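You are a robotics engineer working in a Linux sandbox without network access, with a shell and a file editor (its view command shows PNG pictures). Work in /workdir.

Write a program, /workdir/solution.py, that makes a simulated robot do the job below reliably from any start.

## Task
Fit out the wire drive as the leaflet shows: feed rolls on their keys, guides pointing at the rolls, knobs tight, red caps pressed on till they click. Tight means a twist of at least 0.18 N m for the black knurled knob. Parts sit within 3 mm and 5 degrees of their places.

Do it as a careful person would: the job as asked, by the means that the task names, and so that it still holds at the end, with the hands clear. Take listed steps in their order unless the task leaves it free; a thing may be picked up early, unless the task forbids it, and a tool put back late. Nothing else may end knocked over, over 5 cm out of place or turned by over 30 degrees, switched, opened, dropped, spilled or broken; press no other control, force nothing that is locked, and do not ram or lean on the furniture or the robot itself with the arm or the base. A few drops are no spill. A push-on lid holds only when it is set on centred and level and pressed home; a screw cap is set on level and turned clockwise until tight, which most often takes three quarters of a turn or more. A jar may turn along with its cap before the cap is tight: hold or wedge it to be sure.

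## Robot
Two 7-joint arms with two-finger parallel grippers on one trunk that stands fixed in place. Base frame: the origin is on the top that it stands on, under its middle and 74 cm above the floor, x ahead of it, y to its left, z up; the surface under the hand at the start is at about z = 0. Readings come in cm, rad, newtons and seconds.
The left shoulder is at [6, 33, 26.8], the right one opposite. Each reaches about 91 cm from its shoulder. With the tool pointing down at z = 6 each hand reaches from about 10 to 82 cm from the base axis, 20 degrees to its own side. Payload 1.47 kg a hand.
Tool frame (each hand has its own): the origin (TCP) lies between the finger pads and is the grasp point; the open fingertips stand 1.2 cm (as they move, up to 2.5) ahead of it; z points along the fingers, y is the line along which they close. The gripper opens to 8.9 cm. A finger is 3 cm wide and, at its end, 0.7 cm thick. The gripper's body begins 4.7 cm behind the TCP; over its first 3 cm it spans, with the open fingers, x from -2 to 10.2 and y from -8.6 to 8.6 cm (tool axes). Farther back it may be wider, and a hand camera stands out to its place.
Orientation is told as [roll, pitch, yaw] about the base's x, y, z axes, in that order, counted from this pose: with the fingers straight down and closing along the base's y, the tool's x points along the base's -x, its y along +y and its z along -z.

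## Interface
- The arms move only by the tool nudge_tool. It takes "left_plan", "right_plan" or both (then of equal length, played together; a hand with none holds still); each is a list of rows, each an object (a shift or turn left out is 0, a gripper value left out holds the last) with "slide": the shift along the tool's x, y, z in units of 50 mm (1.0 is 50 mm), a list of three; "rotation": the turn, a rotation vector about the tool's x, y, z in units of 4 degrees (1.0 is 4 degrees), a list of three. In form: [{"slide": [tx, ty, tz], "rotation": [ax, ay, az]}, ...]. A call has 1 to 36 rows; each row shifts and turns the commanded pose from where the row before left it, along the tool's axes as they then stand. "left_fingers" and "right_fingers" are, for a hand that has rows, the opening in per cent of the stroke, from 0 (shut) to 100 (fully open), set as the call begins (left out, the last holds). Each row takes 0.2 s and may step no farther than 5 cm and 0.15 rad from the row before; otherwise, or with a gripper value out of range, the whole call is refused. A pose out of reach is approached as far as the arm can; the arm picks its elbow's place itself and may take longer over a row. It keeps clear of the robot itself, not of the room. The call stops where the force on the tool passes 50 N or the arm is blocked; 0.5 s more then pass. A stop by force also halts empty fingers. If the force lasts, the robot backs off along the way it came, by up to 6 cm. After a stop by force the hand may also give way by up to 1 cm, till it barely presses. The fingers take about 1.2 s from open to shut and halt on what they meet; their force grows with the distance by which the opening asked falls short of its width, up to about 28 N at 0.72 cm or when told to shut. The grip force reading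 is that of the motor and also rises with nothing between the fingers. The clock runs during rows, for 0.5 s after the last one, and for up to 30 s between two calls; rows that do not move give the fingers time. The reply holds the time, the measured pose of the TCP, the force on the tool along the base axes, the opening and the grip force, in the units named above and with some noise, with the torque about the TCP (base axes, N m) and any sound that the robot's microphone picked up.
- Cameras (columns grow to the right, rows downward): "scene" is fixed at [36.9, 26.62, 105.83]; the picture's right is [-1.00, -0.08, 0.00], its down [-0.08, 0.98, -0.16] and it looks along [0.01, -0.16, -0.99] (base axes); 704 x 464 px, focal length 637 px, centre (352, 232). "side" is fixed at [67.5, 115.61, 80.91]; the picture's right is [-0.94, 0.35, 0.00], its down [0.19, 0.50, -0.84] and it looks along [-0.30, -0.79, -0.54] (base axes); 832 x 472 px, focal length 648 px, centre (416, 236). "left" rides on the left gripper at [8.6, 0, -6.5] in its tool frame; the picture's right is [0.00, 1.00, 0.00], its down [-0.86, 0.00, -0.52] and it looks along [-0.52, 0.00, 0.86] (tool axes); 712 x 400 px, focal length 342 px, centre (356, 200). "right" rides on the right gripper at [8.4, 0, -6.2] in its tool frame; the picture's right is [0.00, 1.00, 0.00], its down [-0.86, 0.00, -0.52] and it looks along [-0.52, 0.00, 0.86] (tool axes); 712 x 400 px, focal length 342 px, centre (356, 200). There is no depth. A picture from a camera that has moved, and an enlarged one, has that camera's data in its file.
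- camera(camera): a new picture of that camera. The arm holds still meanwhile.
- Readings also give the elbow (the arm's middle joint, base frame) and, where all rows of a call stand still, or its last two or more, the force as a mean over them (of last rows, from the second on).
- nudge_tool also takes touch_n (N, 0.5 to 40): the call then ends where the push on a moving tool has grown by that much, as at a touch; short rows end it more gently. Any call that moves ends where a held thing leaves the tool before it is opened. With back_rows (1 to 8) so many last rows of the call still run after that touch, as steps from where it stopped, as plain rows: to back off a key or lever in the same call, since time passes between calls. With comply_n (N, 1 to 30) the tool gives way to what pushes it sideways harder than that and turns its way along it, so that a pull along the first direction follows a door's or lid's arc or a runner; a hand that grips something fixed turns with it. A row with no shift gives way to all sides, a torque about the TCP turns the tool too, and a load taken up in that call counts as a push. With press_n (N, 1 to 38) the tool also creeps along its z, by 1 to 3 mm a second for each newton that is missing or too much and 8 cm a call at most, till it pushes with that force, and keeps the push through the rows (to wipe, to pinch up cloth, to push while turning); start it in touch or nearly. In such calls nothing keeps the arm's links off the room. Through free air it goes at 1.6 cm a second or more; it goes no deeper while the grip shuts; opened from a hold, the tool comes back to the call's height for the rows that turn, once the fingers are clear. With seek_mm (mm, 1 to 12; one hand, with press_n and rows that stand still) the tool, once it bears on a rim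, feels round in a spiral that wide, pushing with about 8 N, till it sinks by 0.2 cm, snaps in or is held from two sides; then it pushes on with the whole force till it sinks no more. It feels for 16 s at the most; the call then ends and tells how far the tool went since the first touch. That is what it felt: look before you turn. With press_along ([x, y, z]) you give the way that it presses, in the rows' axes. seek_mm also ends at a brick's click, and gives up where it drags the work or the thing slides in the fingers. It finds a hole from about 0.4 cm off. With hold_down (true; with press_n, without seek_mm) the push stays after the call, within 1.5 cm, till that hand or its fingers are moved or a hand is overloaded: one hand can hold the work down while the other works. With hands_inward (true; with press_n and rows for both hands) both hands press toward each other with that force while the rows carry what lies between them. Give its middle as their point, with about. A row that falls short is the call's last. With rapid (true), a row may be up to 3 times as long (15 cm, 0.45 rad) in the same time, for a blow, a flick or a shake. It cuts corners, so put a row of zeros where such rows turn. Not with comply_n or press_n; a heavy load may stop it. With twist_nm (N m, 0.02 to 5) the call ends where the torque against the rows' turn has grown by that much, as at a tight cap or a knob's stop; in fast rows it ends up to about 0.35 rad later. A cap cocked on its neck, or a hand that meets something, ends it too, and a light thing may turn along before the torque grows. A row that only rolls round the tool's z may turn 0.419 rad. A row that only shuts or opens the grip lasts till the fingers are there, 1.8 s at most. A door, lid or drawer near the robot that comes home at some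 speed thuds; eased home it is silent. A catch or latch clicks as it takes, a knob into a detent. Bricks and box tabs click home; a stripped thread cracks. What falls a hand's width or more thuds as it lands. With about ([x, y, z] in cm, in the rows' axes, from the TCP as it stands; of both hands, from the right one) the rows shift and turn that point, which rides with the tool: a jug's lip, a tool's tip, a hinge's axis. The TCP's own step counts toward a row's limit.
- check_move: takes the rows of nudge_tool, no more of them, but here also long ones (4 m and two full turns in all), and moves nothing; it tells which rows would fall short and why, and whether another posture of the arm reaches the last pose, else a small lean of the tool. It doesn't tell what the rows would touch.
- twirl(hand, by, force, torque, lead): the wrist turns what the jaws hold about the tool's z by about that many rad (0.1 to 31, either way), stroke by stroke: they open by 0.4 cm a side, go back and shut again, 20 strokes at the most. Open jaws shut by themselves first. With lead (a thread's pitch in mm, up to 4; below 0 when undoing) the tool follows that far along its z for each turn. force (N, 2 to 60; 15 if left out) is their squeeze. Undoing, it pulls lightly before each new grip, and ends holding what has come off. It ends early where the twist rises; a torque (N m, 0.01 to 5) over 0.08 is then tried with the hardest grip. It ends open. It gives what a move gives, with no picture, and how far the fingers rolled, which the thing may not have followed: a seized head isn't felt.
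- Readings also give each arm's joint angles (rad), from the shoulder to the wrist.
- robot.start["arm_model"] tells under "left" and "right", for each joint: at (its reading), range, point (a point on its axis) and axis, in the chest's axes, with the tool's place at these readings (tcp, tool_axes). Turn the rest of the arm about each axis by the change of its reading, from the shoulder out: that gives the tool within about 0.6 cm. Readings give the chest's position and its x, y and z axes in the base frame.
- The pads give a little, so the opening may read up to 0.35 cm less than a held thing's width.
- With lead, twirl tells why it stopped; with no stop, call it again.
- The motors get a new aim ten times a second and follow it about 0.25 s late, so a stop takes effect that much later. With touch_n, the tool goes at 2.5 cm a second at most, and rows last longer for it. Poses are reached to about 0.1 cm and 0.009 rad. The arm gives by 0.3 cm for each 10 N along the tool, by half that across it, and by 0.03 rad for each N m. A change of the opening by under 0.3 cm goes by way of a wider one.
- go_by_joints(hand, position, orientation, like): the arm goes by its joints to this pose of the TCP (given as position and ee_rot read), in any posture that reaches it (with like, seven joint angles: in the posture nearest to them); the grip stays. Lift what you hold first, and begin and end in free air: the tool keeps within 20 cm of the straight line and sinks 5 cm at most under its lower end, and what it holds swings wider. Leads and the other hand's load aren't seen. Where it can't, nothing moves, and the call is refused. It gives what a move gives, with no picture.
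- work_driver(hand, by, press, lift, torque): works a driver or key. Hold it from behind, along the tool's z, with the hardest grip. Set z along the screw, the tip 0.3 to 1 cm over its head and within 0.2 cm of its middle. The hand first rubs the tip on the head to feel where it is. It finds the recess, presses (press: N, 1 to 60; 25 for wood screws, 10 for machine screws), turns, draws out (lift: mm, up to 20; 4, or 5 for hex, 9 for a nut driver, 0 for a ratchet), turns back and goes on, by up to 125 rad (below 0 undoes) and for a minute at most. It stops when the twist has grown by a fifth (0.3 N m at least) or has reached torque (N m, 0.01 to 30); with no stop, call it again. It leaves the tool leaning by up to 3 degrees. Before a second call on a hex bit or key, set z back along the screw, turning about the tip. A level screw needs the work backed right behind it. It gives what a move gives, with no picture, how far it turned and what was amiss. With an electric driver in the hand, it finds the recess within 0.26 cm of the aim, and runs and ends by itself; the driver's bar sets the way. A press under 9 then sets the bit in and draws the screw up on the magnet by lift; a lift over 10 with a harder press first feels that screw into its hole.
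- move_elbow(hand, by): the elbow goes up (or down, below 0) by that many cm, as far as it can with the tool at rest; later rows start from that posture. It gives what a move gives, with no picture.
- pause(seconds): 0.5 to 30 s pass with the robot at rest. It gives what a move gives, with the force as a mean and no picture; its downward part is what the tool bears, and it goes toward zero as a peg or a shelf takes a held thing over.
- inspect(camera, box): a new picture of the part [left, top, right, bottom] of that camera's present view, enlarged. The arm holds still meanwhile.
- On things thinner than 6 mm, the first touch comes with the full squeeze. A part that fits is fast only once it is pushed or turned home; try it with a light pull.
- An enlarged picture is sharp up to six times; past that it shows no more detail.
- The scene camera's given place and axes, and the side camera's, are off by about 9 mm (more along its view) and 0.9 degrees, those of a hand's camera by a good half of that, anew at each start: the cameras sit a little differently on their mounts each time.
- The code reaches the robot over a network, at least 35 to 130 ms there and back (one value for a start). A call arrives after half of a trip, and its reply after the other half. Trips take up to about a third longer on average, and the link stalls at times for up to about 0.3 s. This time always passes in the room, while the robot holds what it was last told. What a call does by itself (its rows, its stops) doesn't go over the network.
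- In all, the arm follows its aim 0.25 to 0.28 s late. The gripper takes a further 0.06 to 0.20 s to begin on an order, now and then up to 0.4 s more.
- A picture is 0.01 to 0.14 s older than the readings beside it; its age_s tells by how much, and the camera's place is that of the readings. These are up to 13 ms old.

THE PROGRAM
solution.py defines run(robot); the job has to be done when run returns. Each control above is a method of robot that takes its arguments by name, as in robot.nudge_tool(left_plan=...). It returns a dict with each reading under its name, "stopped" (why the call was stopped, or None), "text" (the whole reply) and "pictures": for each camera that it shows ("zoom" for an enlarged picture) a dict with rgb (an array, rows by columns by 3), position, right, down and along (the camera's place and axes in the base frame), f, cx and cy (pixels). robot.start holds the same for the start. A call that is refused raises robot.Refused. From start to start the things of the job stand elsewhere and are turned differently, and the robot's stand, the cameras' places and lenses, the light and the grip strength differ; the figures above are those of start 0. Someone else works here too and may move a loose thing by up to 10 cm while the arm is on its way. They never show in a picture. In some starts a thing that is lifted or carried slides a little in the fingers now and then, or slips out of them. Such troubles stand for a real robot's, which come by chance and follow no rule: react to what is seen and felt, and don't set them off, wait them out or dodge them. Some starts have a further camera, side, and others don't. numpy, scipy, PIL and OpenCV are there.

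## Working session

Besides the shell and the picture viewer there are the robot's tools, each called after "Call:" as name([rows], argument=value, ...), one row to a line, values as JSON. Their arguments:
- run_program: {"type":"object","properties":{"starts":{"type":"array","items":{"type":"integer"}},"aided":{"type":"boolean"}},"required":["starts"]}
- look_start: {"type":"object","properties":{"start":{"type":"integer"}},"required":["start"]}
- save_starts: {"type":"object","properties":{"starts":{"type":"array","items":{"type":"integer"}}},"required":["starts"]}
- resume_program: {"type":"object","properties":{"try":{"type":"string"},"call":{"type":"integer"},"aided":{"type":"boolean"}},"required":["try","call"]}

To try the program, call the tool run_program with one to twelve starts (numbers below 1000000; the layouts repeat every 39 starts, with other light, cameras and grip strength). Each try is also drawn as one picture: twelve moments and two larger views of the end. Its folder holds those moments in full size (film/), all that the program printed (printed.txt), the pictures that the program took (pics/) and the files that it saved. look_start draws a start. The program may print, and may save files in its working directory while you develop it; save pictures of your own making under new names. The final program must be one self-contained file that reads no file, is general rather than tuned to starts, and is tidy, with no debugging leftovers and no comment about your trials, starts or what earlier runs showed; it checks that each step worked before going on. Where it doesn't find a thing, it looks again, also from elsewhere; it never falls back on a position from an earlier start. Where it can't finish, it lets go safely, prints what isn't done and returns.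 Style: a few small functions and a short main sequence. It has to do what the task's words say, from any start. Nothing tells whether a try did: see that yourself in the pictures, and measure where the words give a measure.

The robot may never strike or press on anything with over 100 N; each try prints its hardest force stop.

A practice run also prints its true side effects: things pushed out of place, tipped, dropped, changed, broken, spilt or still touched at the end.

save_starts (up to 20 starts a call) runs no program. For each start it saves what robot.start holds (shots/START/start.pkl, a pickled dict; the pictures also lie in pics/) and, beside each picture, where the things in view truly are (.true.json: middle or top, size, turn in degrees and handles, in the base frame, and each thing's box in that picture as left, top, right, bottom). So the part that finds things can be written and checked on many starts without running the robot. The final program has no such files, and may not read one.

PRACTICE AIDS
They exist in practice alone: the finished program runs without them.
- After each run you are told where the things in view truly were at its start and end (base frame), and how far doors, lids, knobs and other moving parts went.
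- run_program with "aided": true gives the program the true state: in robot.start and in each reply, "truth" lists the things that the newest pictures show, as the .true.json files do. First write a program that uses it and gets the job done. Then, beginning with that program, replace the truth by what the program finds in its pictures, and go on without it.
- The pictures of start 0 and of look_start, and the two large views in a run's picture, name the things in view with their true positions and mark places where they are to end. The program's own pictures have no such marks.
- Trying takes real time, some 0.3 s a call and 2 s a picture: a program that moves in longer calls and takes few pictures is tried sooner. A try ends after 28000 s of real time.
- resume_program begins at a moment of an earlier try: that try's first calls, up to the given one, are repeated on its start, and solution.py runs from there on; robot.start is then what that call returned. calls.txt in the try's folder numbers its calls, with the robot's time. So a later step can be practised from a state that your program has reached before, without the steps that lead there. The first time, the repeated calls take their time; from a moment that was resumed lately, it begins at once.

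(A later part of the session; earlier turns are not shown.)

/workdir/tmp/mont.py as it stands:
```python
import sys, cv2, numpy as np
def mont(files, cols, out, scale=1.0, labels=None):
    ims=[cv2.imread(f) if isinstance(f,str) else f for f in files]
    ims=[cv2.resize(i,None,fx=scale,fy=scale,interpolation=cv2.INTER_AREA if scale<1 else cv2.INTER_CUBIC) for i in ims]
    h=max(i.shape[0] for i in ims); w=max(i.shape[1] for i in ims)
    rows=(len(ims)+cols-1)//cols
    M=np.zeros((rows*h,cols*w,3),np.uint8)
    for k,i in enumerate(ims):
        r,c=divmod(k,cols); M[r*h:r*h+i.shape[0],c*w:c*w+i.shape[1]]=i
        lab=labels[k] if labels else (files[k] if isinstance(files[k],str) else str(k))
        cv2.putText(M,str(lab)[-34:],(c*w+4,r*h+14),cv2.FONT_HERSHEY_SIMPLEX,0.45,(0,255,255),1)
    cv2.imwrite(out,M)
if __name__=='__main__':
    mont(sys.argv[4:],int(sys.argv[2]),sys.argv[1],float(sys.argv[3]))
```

Call:
run_program(starts=[0], aided=true)

```text
start 0: the program crashed; ended at 0 s after 1 calls; force stops 0; side effects: none; picture: runs/003_start0/film.png
truly, at the start (base frame, cm): silver feed roll middle [33.3, 35.2, 0.6], turned 143.0 degrees; black pressure roll middle [46.7, 25.5, 0.6], turned -168.0 degrees; silver feed roll middle [42.2, 35.3, 0.6], turned 86.0 degrees; black pressure roll middle [58.0, 29.3, 0.6], turned -54.0 degrees; yellow bridge middle [26.6, 26.4, 0.5], turned -156.0 degrees; green inlet guide middle [30.9, -0.9, 1.8], turned 163.0 degrees; white double guide middle [33.8, -8.0, 1.8], turned -144.0 degrees; brass outlet guide middle [10.3, 2.4, 1.8], turned 40.0 degrees; black knurled knob middle [13.3, 15.2, 1.3], turned -151.0 degrees; red axle cap middle [13.2, -0.7, 0.8], turned -137.0 degrees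; black knurled knob middle [21.3, 9.6, 1.3], turned -8.0 degrees; red axle cap middle [16.7, -17.8, 0.8], turned -129.0 degrees; leaflet middle [60.4, 3.7, 13.3], turned -135.0 degrees
truly, at the end (base frame, cm): silver feed roll middle [33.3, 35.2, 0.6], turned 143.0 degrees; black pressure roll middle [46.7, 25.5, 0.6], turned -168.0 degrees; silver feed roll middle [42.2, 35.3, 0.6], turned 86.0 degrees; black pressure roll middle [58.0, 29.3, 0.6], turned -54.0 degrees; yellow bridge middle [26.6, 26.4, 0.5], turned -156.0 degrees; green inlet guide middle [30.9, -0.9, 1.8], turned 163.0 degrees; white double guide middle [33.8, -8.0, 1.8], turned -144.0 degrees; brass outlet guide middle [10.3, 2.4, 1.8], turned 40.0 degrees; black knurled knob middle [13.3, 15.2, 1.3], turned -151.0 degrees; red axle cap middle [13.2, -0.7, 0.8], turned -137.0 degrees; black knurled knob middle [21.3, 9.6, 1.3], turned -8.0 degrees; red axle cap middle [16.7, -17.8, 0.8], turned -129.0 degrees; leaflet middle [60.4, 3.7, 13.3], turned -135.0 degrees
', 'left_position', 'left_ee_rot', 'left_force', 'left_wrist_torque', 'left_width', 'left_finger_force', 'left_joint angles', 'left_elbow', 'right_position', 'right_ee_rot', 'right_force', 'right_wrist_torque', 'right_width', 'right_finger_force', 'right_joint angles', 'right_elbow', 'chest position', 'chest axes', 'truth', 'pictures', 'arm_model'])
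{'name': 'silver feed roll', 'centre': [33.3, 35.2, 0.6], 'size': [3.6, 3.6, 1.2], 'yaw': 143.0, 'tilt': 0, 'foot_top_z': [0.0, 1.2]}
{'name': 'black pressure roll', 'centre': [46.7, 25.5, 0.6], 'size': [3.6, 3.6, 1.2], 'yaw': -168.0, 'tilt': 0, 'foot_top_z': [0.0, 1.2]}
{'name': 'silver feed roll', 'centre': [42.2, 35.3, 0.6], 'size': [3.6, 3.6, 1.2], 'yaw': 86.0, 'tilt': 0, 'foot_top_z': [0.0, 1.2]}
{'name': 'black pressure roll', 'centre': [58.0, 29.3, 0.6], 'size': [3.6, 3.6, 1.2], 'yaw': -54.0, 'tilt': 0, 'foot_top_z': [0.0, 1.2]}
{'name': 'yellow bridge', 'centre': [26.6, 26.4, 0.5], 'size': [9.2, 1.8, 1.0], 'yaw': -156.0, 'tilt': 0, 'foot_top_z': [0.0, 1.0]}
{'name': 'green inlet guide', 'centre': [30.9, -0.9, 1.8], 'size': [5.2, 1.4, 3.6], 'yaw': 163.0, 'tilt': 0, 'foot_top_z': [0.0, 3.6]}
{'name': 'white double guide', 'centre': [33.8, -8.0, 1.8], 'size': [4.4, 1.4, 3.6], 'yaw': -144.0, 'tilt': 0, 'foot_top_z': [0.0, 3.6]}
{'name': 'brass outlet guide', 'centre': [10.3, 2.4, 1.8], 'size': [4.0, 1.4, 3.6], 'yaw': 40.0, 'tilt': 0, 'foot_top_z': [0.0, 3.6]}
{'name': 'black knurled knob', 'centre': [13.3, 15.2, 1.3], 'size': [2.6, 2.6, 2.6], 'yaw': -151.0, 'tilt': 0, 'foot_top_z': [0.0, 2.6]}
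{'name': 'red axle cap', 'centre': [13.2, -0.7, 0.8], 'size': [1.8, 1.8, 1.5], 'yaw': -137.0, 'tilt': 0, 'foot_top_z': [0.0, 1.5]}
{'name': 'black knurled knob', 'centre': [21.3, 9.6, 1.3], 'size': [2.6, 2.6, 2.6], 'yaw': -8.0, 'tilt': 0, 'foot_top_z': [0.0, 2.6]}
{'name': 'red axle cap', 'centre': [16.7, -17.8, 0.8], 'size': [1.8, 1.8, 1.5], 'yaw': -129.0, 'tilt': 0, 'foot_top_z': [0.0, 1.5]}
{'name': 'leaflet', 'centre': [60.4, 3.7, 13.3], 'size': [42.0, 19.3, 26.5], 'yaw': -135.0, 'tilt': 0, 'foot_top_z': [0.0, 26.5]}
Traceback (most recent call last):
  File "solution.py", line 10, in run
    print(r['time'], p['rgb'].shape, {k:v for k,v in p.items() if k!='rgb'})
          ~^^^^^^^^
KeyError: 'time'
```

```bash
cd /workdir; cat > solution.py <<'E'
import numpy as np
from PIL import Image
def run(robot):
    for i,(cam,box) in enumerate([('side',[120,120,350,370]),('side',[200,120,330,230]),('side',[130,190,260,300]),('side',[180,240,330,360]),('side',[335,240,455,340]),('side',[340,200,510,290]),
        ('scene',[290,195,460,350]),('scene',[360,110,480,200]),('scene',[440,160,540,290]),('scene',[270,300,440,410]),('scene',[20,150,200,310]),('scene',[140,60,350,260]),('right',[150,120,330,300]),('right',[320,50,460,230])]):
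        r=robot.inspect(camera=cam,box=box)
        p=r['pictures']['zoom']
        if i==0: print(r.keys(), r['text'])
        print(p['rgb'].shape, p['f'],p['cx'],p['cy'])
E
```

```text
(no output)
```

Call:
run_program(starts=[0])

```text
start 0: the program ran to its end; ended at 1 s after 14 calls; force stops 0; side effects: none; picture: runs/004_start0/film.png
truly, at the start (base frame, cm): silver feed roll middle [33.3, 35.2, 0.6], turned 143.0 degrees; black pressure roll middle [46.7, 25.5, 0.6], turned -168.0 degrees; silver feed roll middle [42.2, 35.3, 0.6], turned 86.0 degrees; black pressure roll middle [58.0, 29.3, 0.6], turned -54.0 degrees; yellow bridge middle [26.6, 26.4, 0.5], turned -156.0 degrees; green inlet guide middle [30.9, -0.9, 1.8], turned 163.0 degrees; white double guide middle [33.8, -8.0, 1.8], turned -144.0 degrees; brass outlet guide middle [10.3, 2.4, 1.8], turned 40.0 degrees; black knurled knob middle [13.3, 15.2, 1.3], turned -151.0 degrees; red axle cap middle [13.2, -0.7, 0.8], turned -137.0 degrees; black knurled knob middle [21.3, 9.6, 1.3], turned -8.0 degrees; red axle cap middle [16.7, -17.8, 0.8], turned -129.0 degrees; leaflet middle [60.4, 3.7, 13.3], turned -135.0 degrees
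truly, at the end (base frame, cm): silver feed roll middle [33.3, 35.2, 0.6], turned 143.0 degrees; black pressure roll middle [46.7, 25.5, 0.6], turned -168.0 degrees; silver feed roll middle [42.2, 35.3, 0.6], turned 86.0 degrees; black pressure roll middle [58.0, 29.3, 0.6], turned -54.0 degrees; yellow bridge middle [26.6, 26.4, 0.5], turned -156.0 degrees; green inlet guide middle [30.9, -0.9, 1.8], turned 163.0 degrees; white double guide middle [33.8, -8.0, 1.8], turned -144.0 degrees; brass outlet guide middle [10.3, 2.4, 1.8], turned 40.0 degrees; black knurled knob middle [13.3, 15.2, 1.3], turned -151.0 degrees; red axle cap middle [13.2, -0.7, 0.8], turned -137.0 degrees; black knurled knob middle [21.3, 9.6, 1.3], turned -8.0 degrees; red axle cap middle [16.7, -17.8, 0.8], turned -129.0 degrees; leaflet middle [60.4, 3.7, 13.3], turned -135.0 degrees
dict_keys(['stopped', 'text', '1.89 times; it has an f, cx and cy of its own', 'pictures']) 1.89 times; it has an f, cx and cy of its own
(472, 832, 3) 1224.2 757.7 219.0
(472, 832, 3) 2782.2 1063.9 497.7
(472, 832, 3) 2782.2 1364.3 197.4
(472, 832, 3) 2550.4 1049.3 -15.7
(472, 832, 3) 3060.5 515.1 -18.9
(472, 832, 3) 3173.4 372.0 192.0
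(464, 704, 3) 1908.1 283.1 110.8
(464, 704, 3) 3286.2 1.4 629.0
(464, 704, 3) 2275.1 -140.6 257.0
(464, 704, 3) 2639.6 339.6 -277.4
(464, 704, 3) 1848.5 1020.8 237.8
(464, 704, 3) 1478.8 600.2 399.0
(400, 712, 3) 759.7 613.8 177.8
(400, 712, 3) 759.7 280.4 333.3
```

```bash
cd /workdir; ls runs/004_start0 runs/004_start0/pics; cat runs/004_start0/calls.txt | head -3; P=runs/004_start0/pics; python3 tmp/mont.py tmp/m1.png 2 1 $P/00[1-6]*.png;  python3 tmp/mont.py tmp/m2.png 2 1 $P/00[7-9]*.png $P/01*.png
```

```text
runs/004_start0:
calls.txt
film
film.png
pics
printed.txt
solution.py

runs/004_start0/pics:
000_left.json
000_left.png
000_right.json
000_right.png
000_scene.json
000_scene.png
000_side.json
000_side.png
001_zoom.json
001_zoom.png
002_zoom.json
002_zoom.png
003_zoom.json
003_zoom.png
004_zoom.json
004_zoom.png
005_zoom.json
005_zoom.png
006_zoom.json
006_zoom.png
007_zoom.json
007_zoom.png
008_zoom.json
008_zoom.png
009_zoom.json
009_zoom.png
010_zoom.json
010_zoom.png
011_zoom.json
011_zoom.png
012_zoom.json
012_zoom.png
013_zoom.json
013_zoom.png
014_zoom.json
014_zoom.png
1 0.1 s inspect
2 0.2 s inspect
3 0.2 s inspect
```

View /workdir/tmp/m1.png

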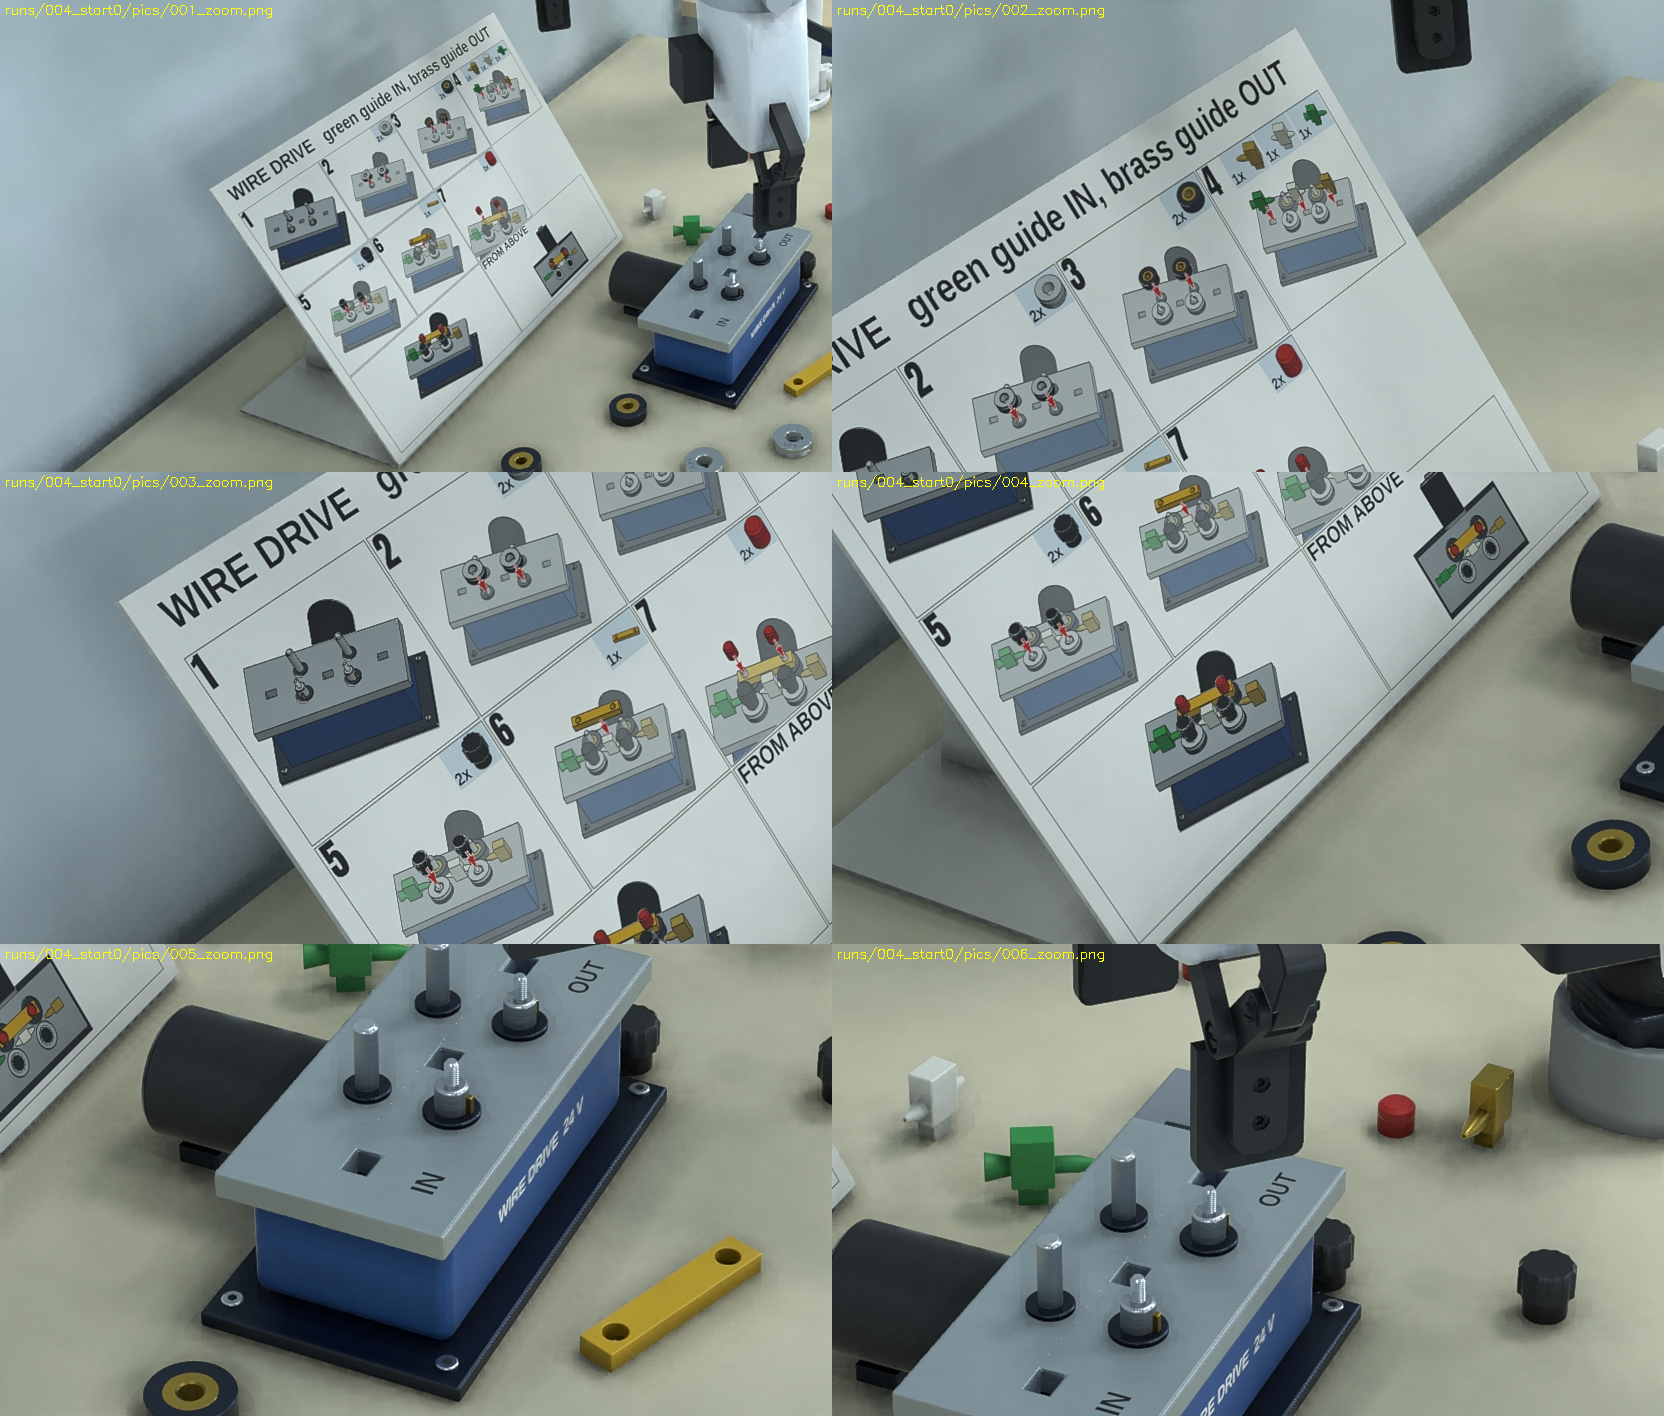

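View /workdir/tmp/m2.png

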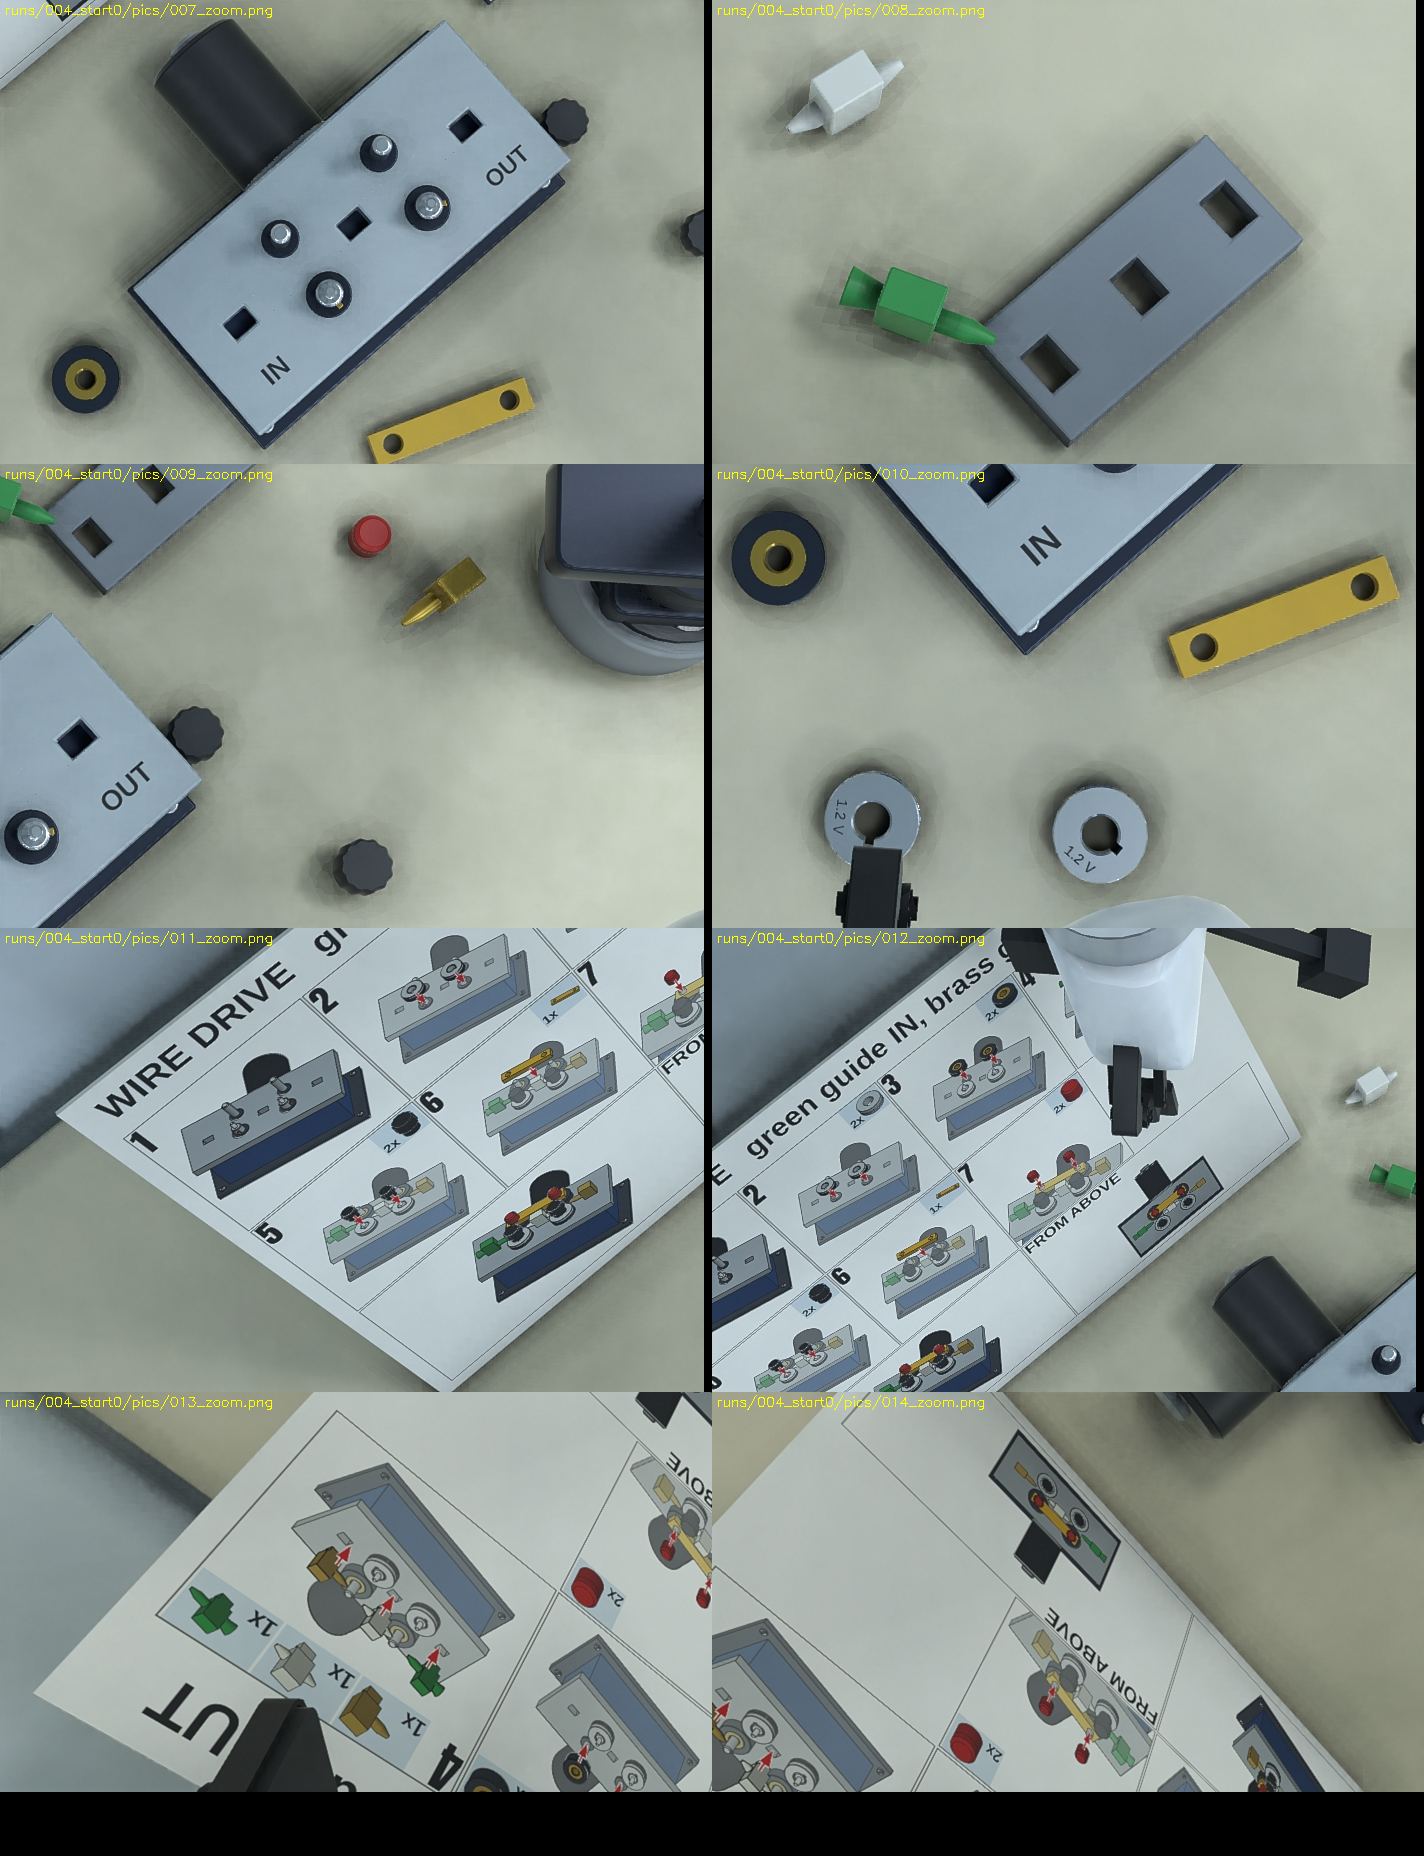

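```bash
cd /workdir; python3 tmp/mont.py tmp/m1.png 3 0.75 shots/{1,2,3,5,9,13,14,16,28}/pics/000_side.png; python3 - <<'E'
import pickle,json,numpy as np,glob
for s in range(40):
    th={}
    fs=glob.glob(f'shots/{s}/pics/*.true.json')
    if not fs: continue
    for f in fs:
        for t in json.load(open(f))['things']:
            th[(t['name'],tuple(t['centre']))]=t
    o=''
    for (n,c),t in sorted(th.items()):
        k={'silver feed roll':'F','black pressure roll':'P','yellow bridge':'B','green inlet guide':'G','white double guide':'W','brass outlet guide':'O','black knurled knob':'K','red axle cap':'C','leaflet':'L'}.get(n,n)
        o+=f" {k}({c[0]:.0f},{c[1]:.0f}"+(f",{c[2]}" if k in'GWO' else '')+(f",{t['yaw']:.0f}" if k=='L' else '')+(f" TILT{t['tilt']}" if t['tilt'] else '')+")"
    print(s,len(th),o)
E
```

```text
0 13  K(13,15) K(21,10) P(47,26) P(58,29) O(10,2,1.8) G(31,-1,1.8) L(60,4,-135) C(13,-1) C(17,-18) F(33,35) F(42,35) W(34,-8,1.8) B(27,26)
1 13  K(24,-20) K(41,-38) P(9,8) P(24,1) O(56,-28,2.0) G(49,-23,2.0) L(59,4,-41) C(31,-29) C(34,-39) F(16,4) F(20,-24) W(52,-26,2.0) B(47,-12)
2 13  K(38,-44) K(50,-50) P(10,-12) P(25,-12) O(62,-28,1.8) G(44,-33,0.7 TILT90) L(46,3,-54) C(34,-40) C(44,-37) F(18,-21) F(19,-39) W(61,-20,1.8) B(17,-2)
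3 13  K(44,-35) K(54,-42) P(16,7) P(30,-1) O(56,-28,2.0) G(49,-23,2.0) L(53,4,-53) C(46,-19) C(52,-32) F(14,0) F(18,-11) W(64,-24,1.8) B(8,-7)
4 13  K(10,20) K(14,-6) P(44,37) P(51,39) O(28,-6,1.8) G(30,8,1.8) L(62,10,-140) C(10,14) C(19,14) F(32,53) F(36,41) W(35,-0,1.8) B(19,38)
5 13  K(24,-25) K(42,-34) P(8,7) P(17,-14) O(48,-21,2.0) G(40,-14,1.8) L(54,2,-55) C(29,-26) C(37,-20) F(-11,-6) F(6,-15) W(45,-19,2.0) B(19,15)
6 13  K(22,20) K(22,32) P(47,16) P(53,26) O(22,-6,2.0) G(24,7,1.8) L(59,6,-140) C(20,16) C(33,1) F(43,30) F(50,35) W(24,-2,2.0) B(37,36)
7 13  K(13,-43) K(19,-28) P(18,15) P(50,-9) O(40,-44,2.0) G(44,-29,1.8) L(64,-19,-94) C(29,-36) C(43,-35) F(35,-5) F(38,12) W(43,-40,1.8) B(18,0)
8 12  K(23,-23) P(23,-12) P(36,-3) O(40,-44,2.0) G(39,-36,2.0) L(60,-22,-93) C(26,-38) C(32,-42) F(14,0) F(22,-4) W(38,-40,2.0) B(43,-2)
9 13  K(25,-33) K(32,-24) P(7,10) P(13,-0) O(35,-29,1.8) G(39,-13,0.7 TILT90) L(53,5,-59) C(37,-10) C(45,-28) F(-1,-14) F(17,-16) W(45,-19,2.0) B(21,13)
10 13  K(34,-50) K(37,-56) P(10,-9) P(34,-12) O(54,-26,1.8) G(49,-30,2.0) L(48,5,-38) C(32,-43) C(43,-43) F(9,-18) F(19,-20) W(66,-30,1.8) B(25,0)
11 13  K(11,-2) K(17,28) P(47,36) P(48,23) O(20,-8,1.8) G(27,0,2.0) L(55,-2,-136) C(16,-15) C(24,7) F(38,32) F(52,42) W(35,-3,1.8) B(62,33)
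12 13  K(19,-42) K(22,-23) P(28,-2) P(44,-6) O(40,-51,1.8) G(35,-40,1.8) L(61,-38,-104) C(24,-41) C(33,-52) F(21,0) F(25,-12) W(38,-45,2.0) B(10,-19)
13 13  K(12,-41) K(30,-43) P(36,-3) P(39,-21) O(47,-51,1.8) G(37,-32,1.8) L(56,-25,-100) C(22,-41) C(26,-60) F(7,-8) F(10,-22) W(35,-58,1.8) B(27,2)
14 13  K(22,-32) K(29,-36) P(5,15) P(16,0) O(53,-27,1.8) G(40,-4,1.8) L(53,7,-48) C(26,-24) C(46,-26) F(10,-11) F(20,-17) W(45,-10,1.8) B(29,9)
15 13  K(18,-27) K(33,-48) P(32,-2) P(42,18) O(43,-44,1.8) G(42,-31,1.8) L(59,-17,-90) C(21,-42) C(46,-24) F(24,-15) F(27,6) W(38,-40,2.0) B(35,-7)
16 13  K(35,-43) K(43,-51) P(20,-16) P(23,-4) O(65,-40,1.8) G(48,-17,1.8) L(53,-2,-44) C(51,-26) C(60,-30) F(8,-4) F(17,-9) W(51,-38,1.8) B(24,-31)
17 13  K(40,-40) K(42,-51) P(18,-14) P(26,-5) O(64,-34,1.8) G(50,-26,1.8) L(44,3,-37) C(32,-36) C(50,-40) F(1,-16) F(11,-23) W(52,-33,2.0) B(26,-33)
18 13  K(8,14) K(18,24) P(42,21) P(55,36) O(22,1,2.0) G(28,10,1.8) L(58,10,-129) C(23,14) C(32,6) F(19,40) F(42,44) W(32,-4,1.8) B(16,30)
19 13  K(23,-24) K(24,-50) P(15,2) P(28,-7) O(53,-47,1.8) G(47,-36,1.8) L(47,3,-49) C(44,-24) C(59,-38) F(12,-10) F(18,-31) W(52,-33,2.0) B(-2,-16)
20 13  K(32,-33) K(41,-42) P(20,3) P(28,-2) O(62,-31,1.8) G(45,-14,1.8) L(56,2,-48) C(43,-35) C(50,-17) F(16,-23) F(27,-25) W(52,-26,2.0) B(8,-11)
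21 13  K(15,-50) K(24,-28) P(29,-10) P(44,-19) O(36,-49,1.8) G(42,-40,1.8) L(64,-33,-94) C(21,-32) C(26,-45) F(17,-2) F(33,-2) W(43,-53,1.8) B(42,-4)
22 13  K(10,-20) K(24,-37) P(26,-1) P(38,-4) O(44,-36,1.8) G(36,-25,1.8) L(58,-28,-92) C(27,-42) C(36,-31) F(9,2) F(16,-20) W(30,-37,1.8) B(29,16)
23 13  K(22,-44) K(35,-50) P(15,-3) P(28,-7) O(56,-49,1.8) G(40,-36,1.8) L(42,1,-48) C(36,-39) C(43,-47) F(14,-24) F(16,-16) W(47,-28,1.8) B(28,-35)
24 13  K(26,-45) K(50,-46) P(16,-12) P(20,-3) O(61,-33,1.8) G(49,-27,1.8) L(56,-3,-43) C(38,-37) C(39,-48) F(6,-18) F(17,-22) W(57,-25,1.8) B(31,-4)
25 13  K(16,-32) K(17,-50) P(26,-7) P(39,-13) O(34,-44,2.0) G(36,-32,1.8) L(56,-34,-84) C(28,-34) C(41,-23) F(18,-18) F(31,6) W(39,-48,1.8) B(10,-16)
26 13  K(10,6) K(19,28) P(48,24) P(52,34) O(21,-7,1.8) G(33,4,1.8) L(60,8,-133) C(17,19) C(17,1) F(31,34) F(38,50) W(28,11,1.8) B(56,41)
27 13  K(27,-43) K(33,-37) P(13,-3) P(28,-0) O(59,-33,1.8) G(48,-7,1.8) L(57,6,-42) C(42,-29) C(50,-35) F(2,-12) F(29,-26) W(52,-17,1.8) B(40,2)
28 12  K(21,-47) K(24,-40) P(30,-0) P(44,-19) O(44,-44,1.8) G(34,-39,0.7 TILT90) C(29,-44) C(30,-50) F(24,-14) F(24,6) W(42,-58,1.8) B(42,-7)
29 13  K(21,-44) K(21,-28) P(20,-13) P(35,-10) O(42,-61,1.8) G(44,-45,0.7 TILT90) L(58,-34,-89) C(21,-36) C(43,-53) F(9,-15) F(28,-6) W(31,-52,1.8) B(36,2)
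30 13  K(16,10) K(22,17) P(49,31) P(50,20) O(18,-8,0.7 TILT90) G(47,9,1.8) L(59,-4,-140) C(14,-2) C(35,0) F(39,42) F(51,45) W(26,4,1.8) B(22,33)
31 13  K(23,-38) K(29,-23) P(16,7) P(26,1) O(50,-19,1.8) G(42,-16,2.0) L(47,11,-60) C(30,-30) C(37,-29) F(-6,6) F(12,-10) W(45,-19,2.0) B(8,12)
32 13  K(4,18) K(31,33) P(47,40) P(52,33) O(22,1,2.0) G(28,-3,1.8) L(58,5,-142) C(17,18) C(22,16) F(21,38) F(44,49) W(15,-0,1.8) B(55,48)
33 13  K(8,-44) K(24,-34) P(26,-2) P(35,-6) O(40,-49,2.0) G(41,-37,0.7 TILT90) L(55,-20,-89) C(27,-41) C(33,-42) F(21,-9) F(25,5) W(38,-45,2.0) B(37,4)
34 13  K(19,-31) K(19,-15) P(36,-4) P(41,2) O(40,-44,2.0) G(41,-33,1.8) L(56,-24,-87) C(23,-43) C(27,-41) F(12,-10) F(27,11) W(38,-40,2.0) B(41,-9)
36 13  K(19,-28) K(23,-48) P(35,-6) P(37,3) O(40,-49,2.0) G(42,-35,1.8) L(61,-16,-90) C(34,-50) C(44,-30) F(10,-15) F(19,-6) W(44,-43,1.8) B(26,-7)
37 13  K(18,-38) K(32,-42) P(44,10) P(46,2) O(35,-51,1.8) G(39,-31,1.8) L(63,-19,-90) C(24,-35) C(40,-52) F(17,4) F(38,-1) W(47,-39,1.8) B(28,12)
38 13  K(20,-39) K(21,-49) P(24,-5) P(43,-13) O(39,-54,1.8) G(44,-34,1.8) L(62,-33,-86) C(24,-57) C(27,-46) F(11,-18) F(31,-0) W(38,-45,2.0) B(18,-17)
39 13  K(13,15) K(21,10) P(47,26) P(58,29) O(10,2,1.8) G(31,-1,1.8) L(60,4,-135) C(13,-1) C(17,-18) F(33,35) F(42,35) W(34,-8,1.8) B(27,26)
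```

View /workdir/tmp/m1.png

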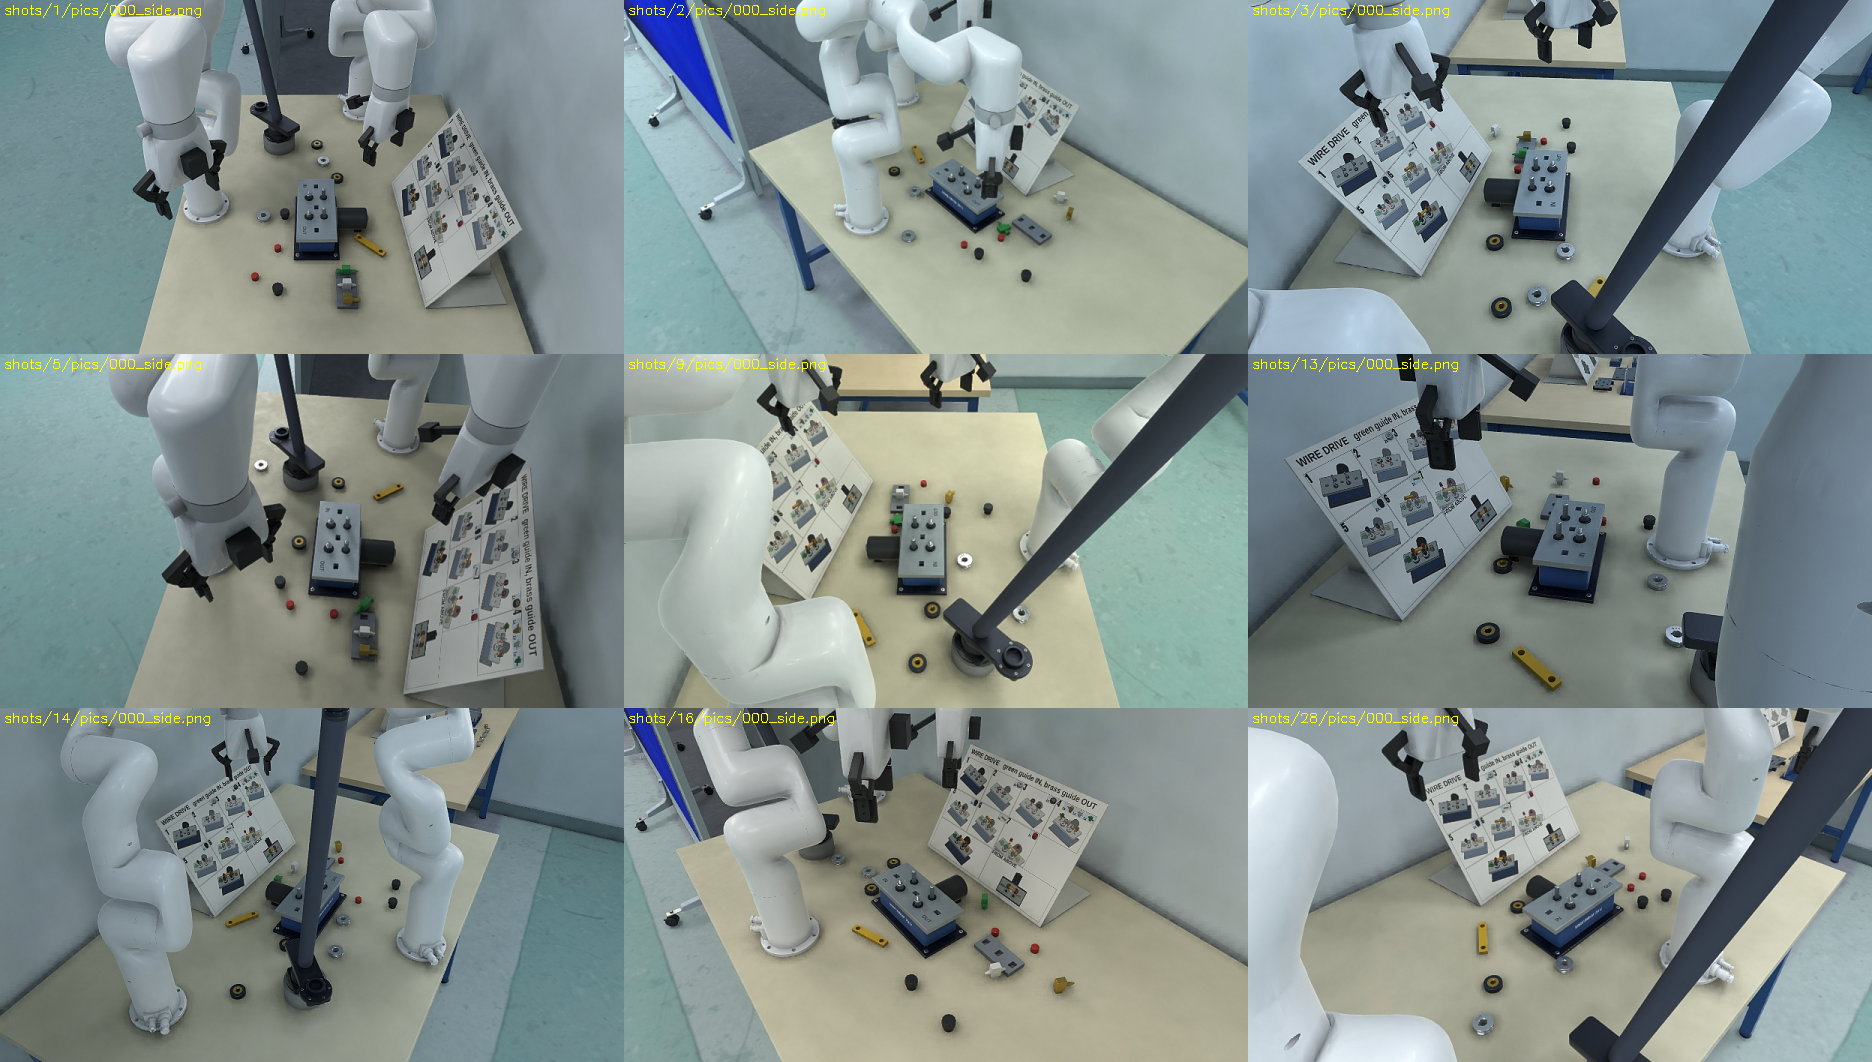

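```bash
cd /workdir; cat > tmp/u.py <<'E'
import json,cv2,numpy as np
def load(p):
    p=p.replace('.png','')
    d=json.load(open(p+'.json')); d['rgb']=cv2.imread(p+'.png')[:,:,::-1].copy(); return d
def ray(p,u,v):
    d=np.array(p['along'])+np.array(p['right'])*(u-p['cx'])/p['f']+np.array(p['down'])*(v-p['cy'])/p['f']
    return np.array(p['position'],float),d/np.linalg.norm(d)
def tri(rs):
    A=0;b=0
    for o,d in rs:
        M=np.eye(3)-np.outer(d,d);A=A+M;b=b+M@o
    return np.linalg.solve(A,b)
def onz(p,u,v,z):
    o,d=ray(p,u,v); return o+d*(z-o[2])/d[2]
E
python3 - <<'E'
import sys; sys.path.insert(0,'tmp')
from u import *
a=load('runs/004_start0/pics/007_zoom'); b=load('runs/004_start0/pics/005_zoom')
for n,p,q in [('IN',(240,323),(362,219)),('mid',(354,224),(444,116)),('c1',(133,289),(216,232)),('c2',(260,435),(444,294)),('axle top',(281,234),(365,82)),('stud',(329,292),(453,118)),('bridgehole',(393,443),(615,387))]:
    print(n,tri([ray(a,*p),ray(b,*q)]).round(2))
for p in [(240,323), (354,224), (466,126),(133,289), (445,22), (570,158), (260,435),(280,239),(378,153),(328,295),(427,208)]: print(onz(a,*p,7).round(2))
E
```

```text
IN [39.1  21.71  7.47]
mid [33.66 16.15  7.49]
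c1 [44.75 20.41  7.43]
c2 [37.61 27.27  7.36]
axle top [37.39 17.3  10.85]
stud [34.66 19.97 10.13]
bridgehole [30.38 27.17  0.47]
[39.55 21.53  7.  ]
[34.08 15.94  7.  ]
[28.62 10.32  7.  ]
[45.21 20.24  7.  ]
[30.1   4.85  7.  ]
[23.09 11.56  7.  ]
[38.04 27.12  7.  ]
[37.85 17.04  7.  ]
[33.11 12.12  7.  ]
[35.14 19.73  7.  ]
[30.36 14.8   7.  ]
```

```bash
cd /workdir; cat > tmp/base0.py <<'E'
import numpy as np, json, pickle
from scipy.spatial.transform import Rotation as Rot
R0=np.diag([-1.,1,-1])
def down(yaw,pitch=0,roll=0): return Rot.from_euler('xyz',[roll,pitch,yaw]).as_matrix()@R0
class H:
    def __init__(s,robot,name):
        s.r=robot;s.n=name;s.last=robot.start;s.log=[]
    @property
    def p(s): return np.array(s.last[s.n+'_position'])
    @property
    def R(s): return Rot.from_euler('xyz',s.last[s.n+'_ee_rot']).as_matrix()@R0
    def rows(s,p,R,step=4.5,turn=0.14):
        p0,Ra=s.p,s.R
        rv=Rot.from_matrix(Ra.T@R).as_rotvec()
        n=int(max(1,np.ceil(np.linalg.norm(p-p0)/step),np.ceil(np.linalg.norm(rv)/turn)))
        out=[]
        for i in range(n):
            Ri=Ra@Rot.from_rotvec(rv*i/n).as_matrix()
            out.append({'slide':(Ri.T@(p-p0)/n/5).tolist(),'rotation':(np.degrees(rv/n)/4).tolist()})
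        return out
    def nudge(s,rows,fingers=None,**k):
        a={s.n+'_plan':rows}
        if fingers is not None: a[s.n+'_fingers']=fingers
        s.last=s.r.nudge_tool(**a,**k)
        return s.last
    def move(s,p,R=None,fingers=None,step=4.5,**k):
        p=np.array(p,float); R=s.R if R is None else R
        r=s.nudge(s.rows(p,R,step),fingers,**k)
        print('move',s.n,p.round(2),'err',(s.p-p).round(3),np.degrees(Rot.from_matrix(s.R@R.T).as_rotvec()).round(2),'t',r['time'],r['stopped'],'F',r[s.n+'_force'],'w',r[s.n+'_width'],'q',r[s.n+'_joint angles'],list(r.get('pictures',{})))
        return r
    def pic(s,box=None):
        r=s.r.camera(camera=s.n) if box is None else s.r.inspect(camera=s.n,box=[int(b) for b in box])
        p=list(r['pictures'].values())[0]
        s.log.append(dict({k:v for k,v in p.items() if k!='rgb'},p=s.p.tolist(),R=s.R.tolist(),w=s.last[s.n+'_width'],hand=s.n))
        json.dump(s.log,open(s.n+'_log.json','w'),default=lambda a:np.asarray(a).tolist())
        return r
E
cat tmp/base0.py > solution.py; cat >> solution.py <<'E'
def run(robot):
    L=H(robot,'left')
    c=np.array([33.9,16.0,7.2])
    r=L.move(c+[0,0,14],down(0))
    print(r['text']); print(r.keys())
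    r=L.pic(); print(r['text'],r.keys())
    for yaw,dz,off in [(-0.8,8,3),(-0.8,8,-1),(-1.6,8,2),(-2.3,8,2),(-0.8,16,6),(0,8,2),(0.7,8,2)]:
        L.move(c+[0,0,dz]+off*np.array([np.cos(yaw),np.sin(yaw),0]),down(yaw))
        L.pic()
    L.move(c+[0,0,8],down(-0.8))
    for f in (80,60,40,20,0):
        r=L.nudge([{}]*6,f); print(f,r['left_width'],r['left_finger_force'],r['time']);L.pic()
    L.pic([296,150,416,300])
    r=robot.check_move(left_plan=L.rows(np.array([10,2,4.]),down(0),100,3)); print(r)
    r=robot.check_move(left_plan=L.rows(np.array([13.3,15.2,4.]),down(0),100,3)); print(r)
    r=robot.check_move(left_plan=L.rows(np.array([13.3,15.2,4.]),down(2),100,3)); print(r)
    r=robot.check_move(left_plan=L.rows(np.array([16.7,-17.8,4.]),down(0),100,3)); print(r)
E
```

```text
(no output)
```

Call:
run_program(starts=[0])

```text
start 0: the program ran to its end; ended at 28 s after 32 calls; force stops 0; side effects: none; picture: runs/005_start0/film.png
truly, at the start (base frame, cm): silver feed roll middle [33.3, 35.2, 0.6], turned 143.0 degrees; black pressure roll middle [46.7, 25.5, 0.6], turned -168.0 degrees; silver feed roll middle [42.2, 35.3, 0.6], turned 86.0 degrees; black pressure roll middle [58.0, 29.3, 0.6], turned -54.0 degrees; yellow bridge middle [26.6, 26.4, 0.5], turned -156.0 degrees; green inlet guide middle [30.9, -0.9, 1.8], turned 163.0 degrees; white double guide middle [33.8, -8.0, 1.8], turned -144.0 degrees; brass outlet guide middle [10.3, 2.4, 1.8], turned 40.0 degrees; black knurled knob middle [13.3, 15.2, 1.3], turned -151.0 degrees; red axle cap middle [13.2, -0.7, 0.8], turned -137.0 degrees; black knurled knob middle [21.3, 9.6, 1.3], turned -8.0 degrees; red axle cap middle [16.7, -17.8, 0.8], turned -129.0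 degrees; leaflet middle [60.4, 3.7, 13.3], turned -135.0 degrees
truly, at the end (base frame, cm): silver feed roll middle [33.3, 35.2, 0.6], turned 143.0 degrees; black pressure roll middle [46.7, 25.5, 0.6], turned -168.0 degrees; silver feed roll middle [42.2, 35.3, 0.6], turned 86.0 degrees; black pressure roll middle [58.0, 29.3, 0.6], turned -54.0 degrees; yellow bridge middle [26.6, 26.4, 0.5], turned -156.0 degrees; green inlet guide middle [30.9, -0.9, 1.8], turned 163.0 degrees; white double guide middle [33.8, -8.0, 1.8], turned -144.0 degrees; brass outlet guide middle [10.3, 2.4, 1.8], turned 40.0 degrees; black knurled knob middle [13.3, 15.2, 1.3], turned -151.0 degrees; red axle cap middle [13.2, -0.7, 0.8], turned -137.0 degrees; black knurled knob middle [21.3, 9.6, 1.3], turned -8.0 degrees; red axle cap middle [16.7, -17.8, 0.8], turned -129.0 degrees; leaflet middle [60.4, 3.7, 13.3], turned -135.0 degrees
06] t 8.4 None F [0.9, -0.2, -0.6] w 8.88 q [-0.34, -0.644, 0.915, 2.63, 0.59, 1.028, 0.972] []
move left [38.08 11.7  23.2 ] err [ 0.03  -0.026 -0.06 ] [ 0.44 -0.29  0.11] t 11.2 None F [-0.1, 0.4, -0.5] w 8.88 q [-0.785, -0.799, 1.103, 2.271, 0.705, 1.363, 2.332] []
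move left [35.9 16.  15.2] err [ 0.03 -0.1  -0.08] [-0.11 -0.    0.11] t 13.1 None F [0.1, 0.7, 0.0] w 8.88 q [-0.834, -1.0, 1.196, 2.517, 0.946, 1.311, 2.906] []
move left [35.43 17.29 15.2 ] err [ 0.28  -0.858 -0.01 ] [  0.     0.   -26.13] t 14.3 None F [0.4, 0.3, 0.8] w 8.88 q [-0.906, -1.166, 1.196, 2.515, 1.038, 1.449, 3.063] []
move left [33.9 16.  15.2] err [-0.04  0.04 -0.03] [-0.2   0.21 -0.06] t 16.6 None F [-0.2, 0.0, -0.5] w 8.88 q [-0.735, -1.007, 1.14, 2.576, 0.923, 1.311, 2.135] []
80 7.1 0.0 18.7
60 5.3 0.0 21.0
40 3.61 0.1 23.4
20 1.78 0.0 25.7
0 0.0 22.3 28.0
{'stopped': None, 'text': 'left hand would fall short: row 1 (row 1: joint 7 at its end (1 is at the shoulder); short by 9.6 cm and 0.262 rad; no clear posture reaches the last pose from here; it does with the tool turned by [-0.262, 0.0, 0.0] rad about the base axes)', 'left hand would fall short': 'row 1 (row 1: joint 7 at its end (1 is at the shoulder); short by 9.6 cm and 0.262 rad; no clear posture reaches the last pose from here; it does with the tool turned by [-0.262, 0.0, 0.0] rad about the base axes)', 'pictures': {}}
{'stopped': None, 'text': "left hand would fall short: row 1 (row 1: the arm would meet the robot's body; short by 9.9 cm and 0.332 rad; another posture of the arm reaches the last pose)", 'left hand would fall short': "row 1 (row 1: the arm would meet the robot's body; short by 9.9 cm and 0.332 rad; another posture of the arm reaches the last pose)", 'pictures': {}}
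{'stopped': None, 'text': "left hand would fall short: row 1 (row 1: the arm would meet the robot's body; short by 15.5 cm and 1.85 rad; another posture of the arm reaches the last pose)", 'left hand would fall short': "row 1 (row 1: the arm would meet the robot's body; short by 15.5 cm and 1.85 rad; another posture of the arm reaches the last pose)", 'pictures': {}}
{'stopped': None, 'text': "left hand would fall short: row 1 (row 1: the arm would meet the robot's body; short by 18.5 cm and 0.367 rad; another posture of the arm reaches the last pose)", 'left hand would fall short': "row 1 (row 1: the arm would meet the robot's body; short by 18.5 cm and 0.367 rad; another posture of the arm reaches the last pose)", 'pictures': {}}
```

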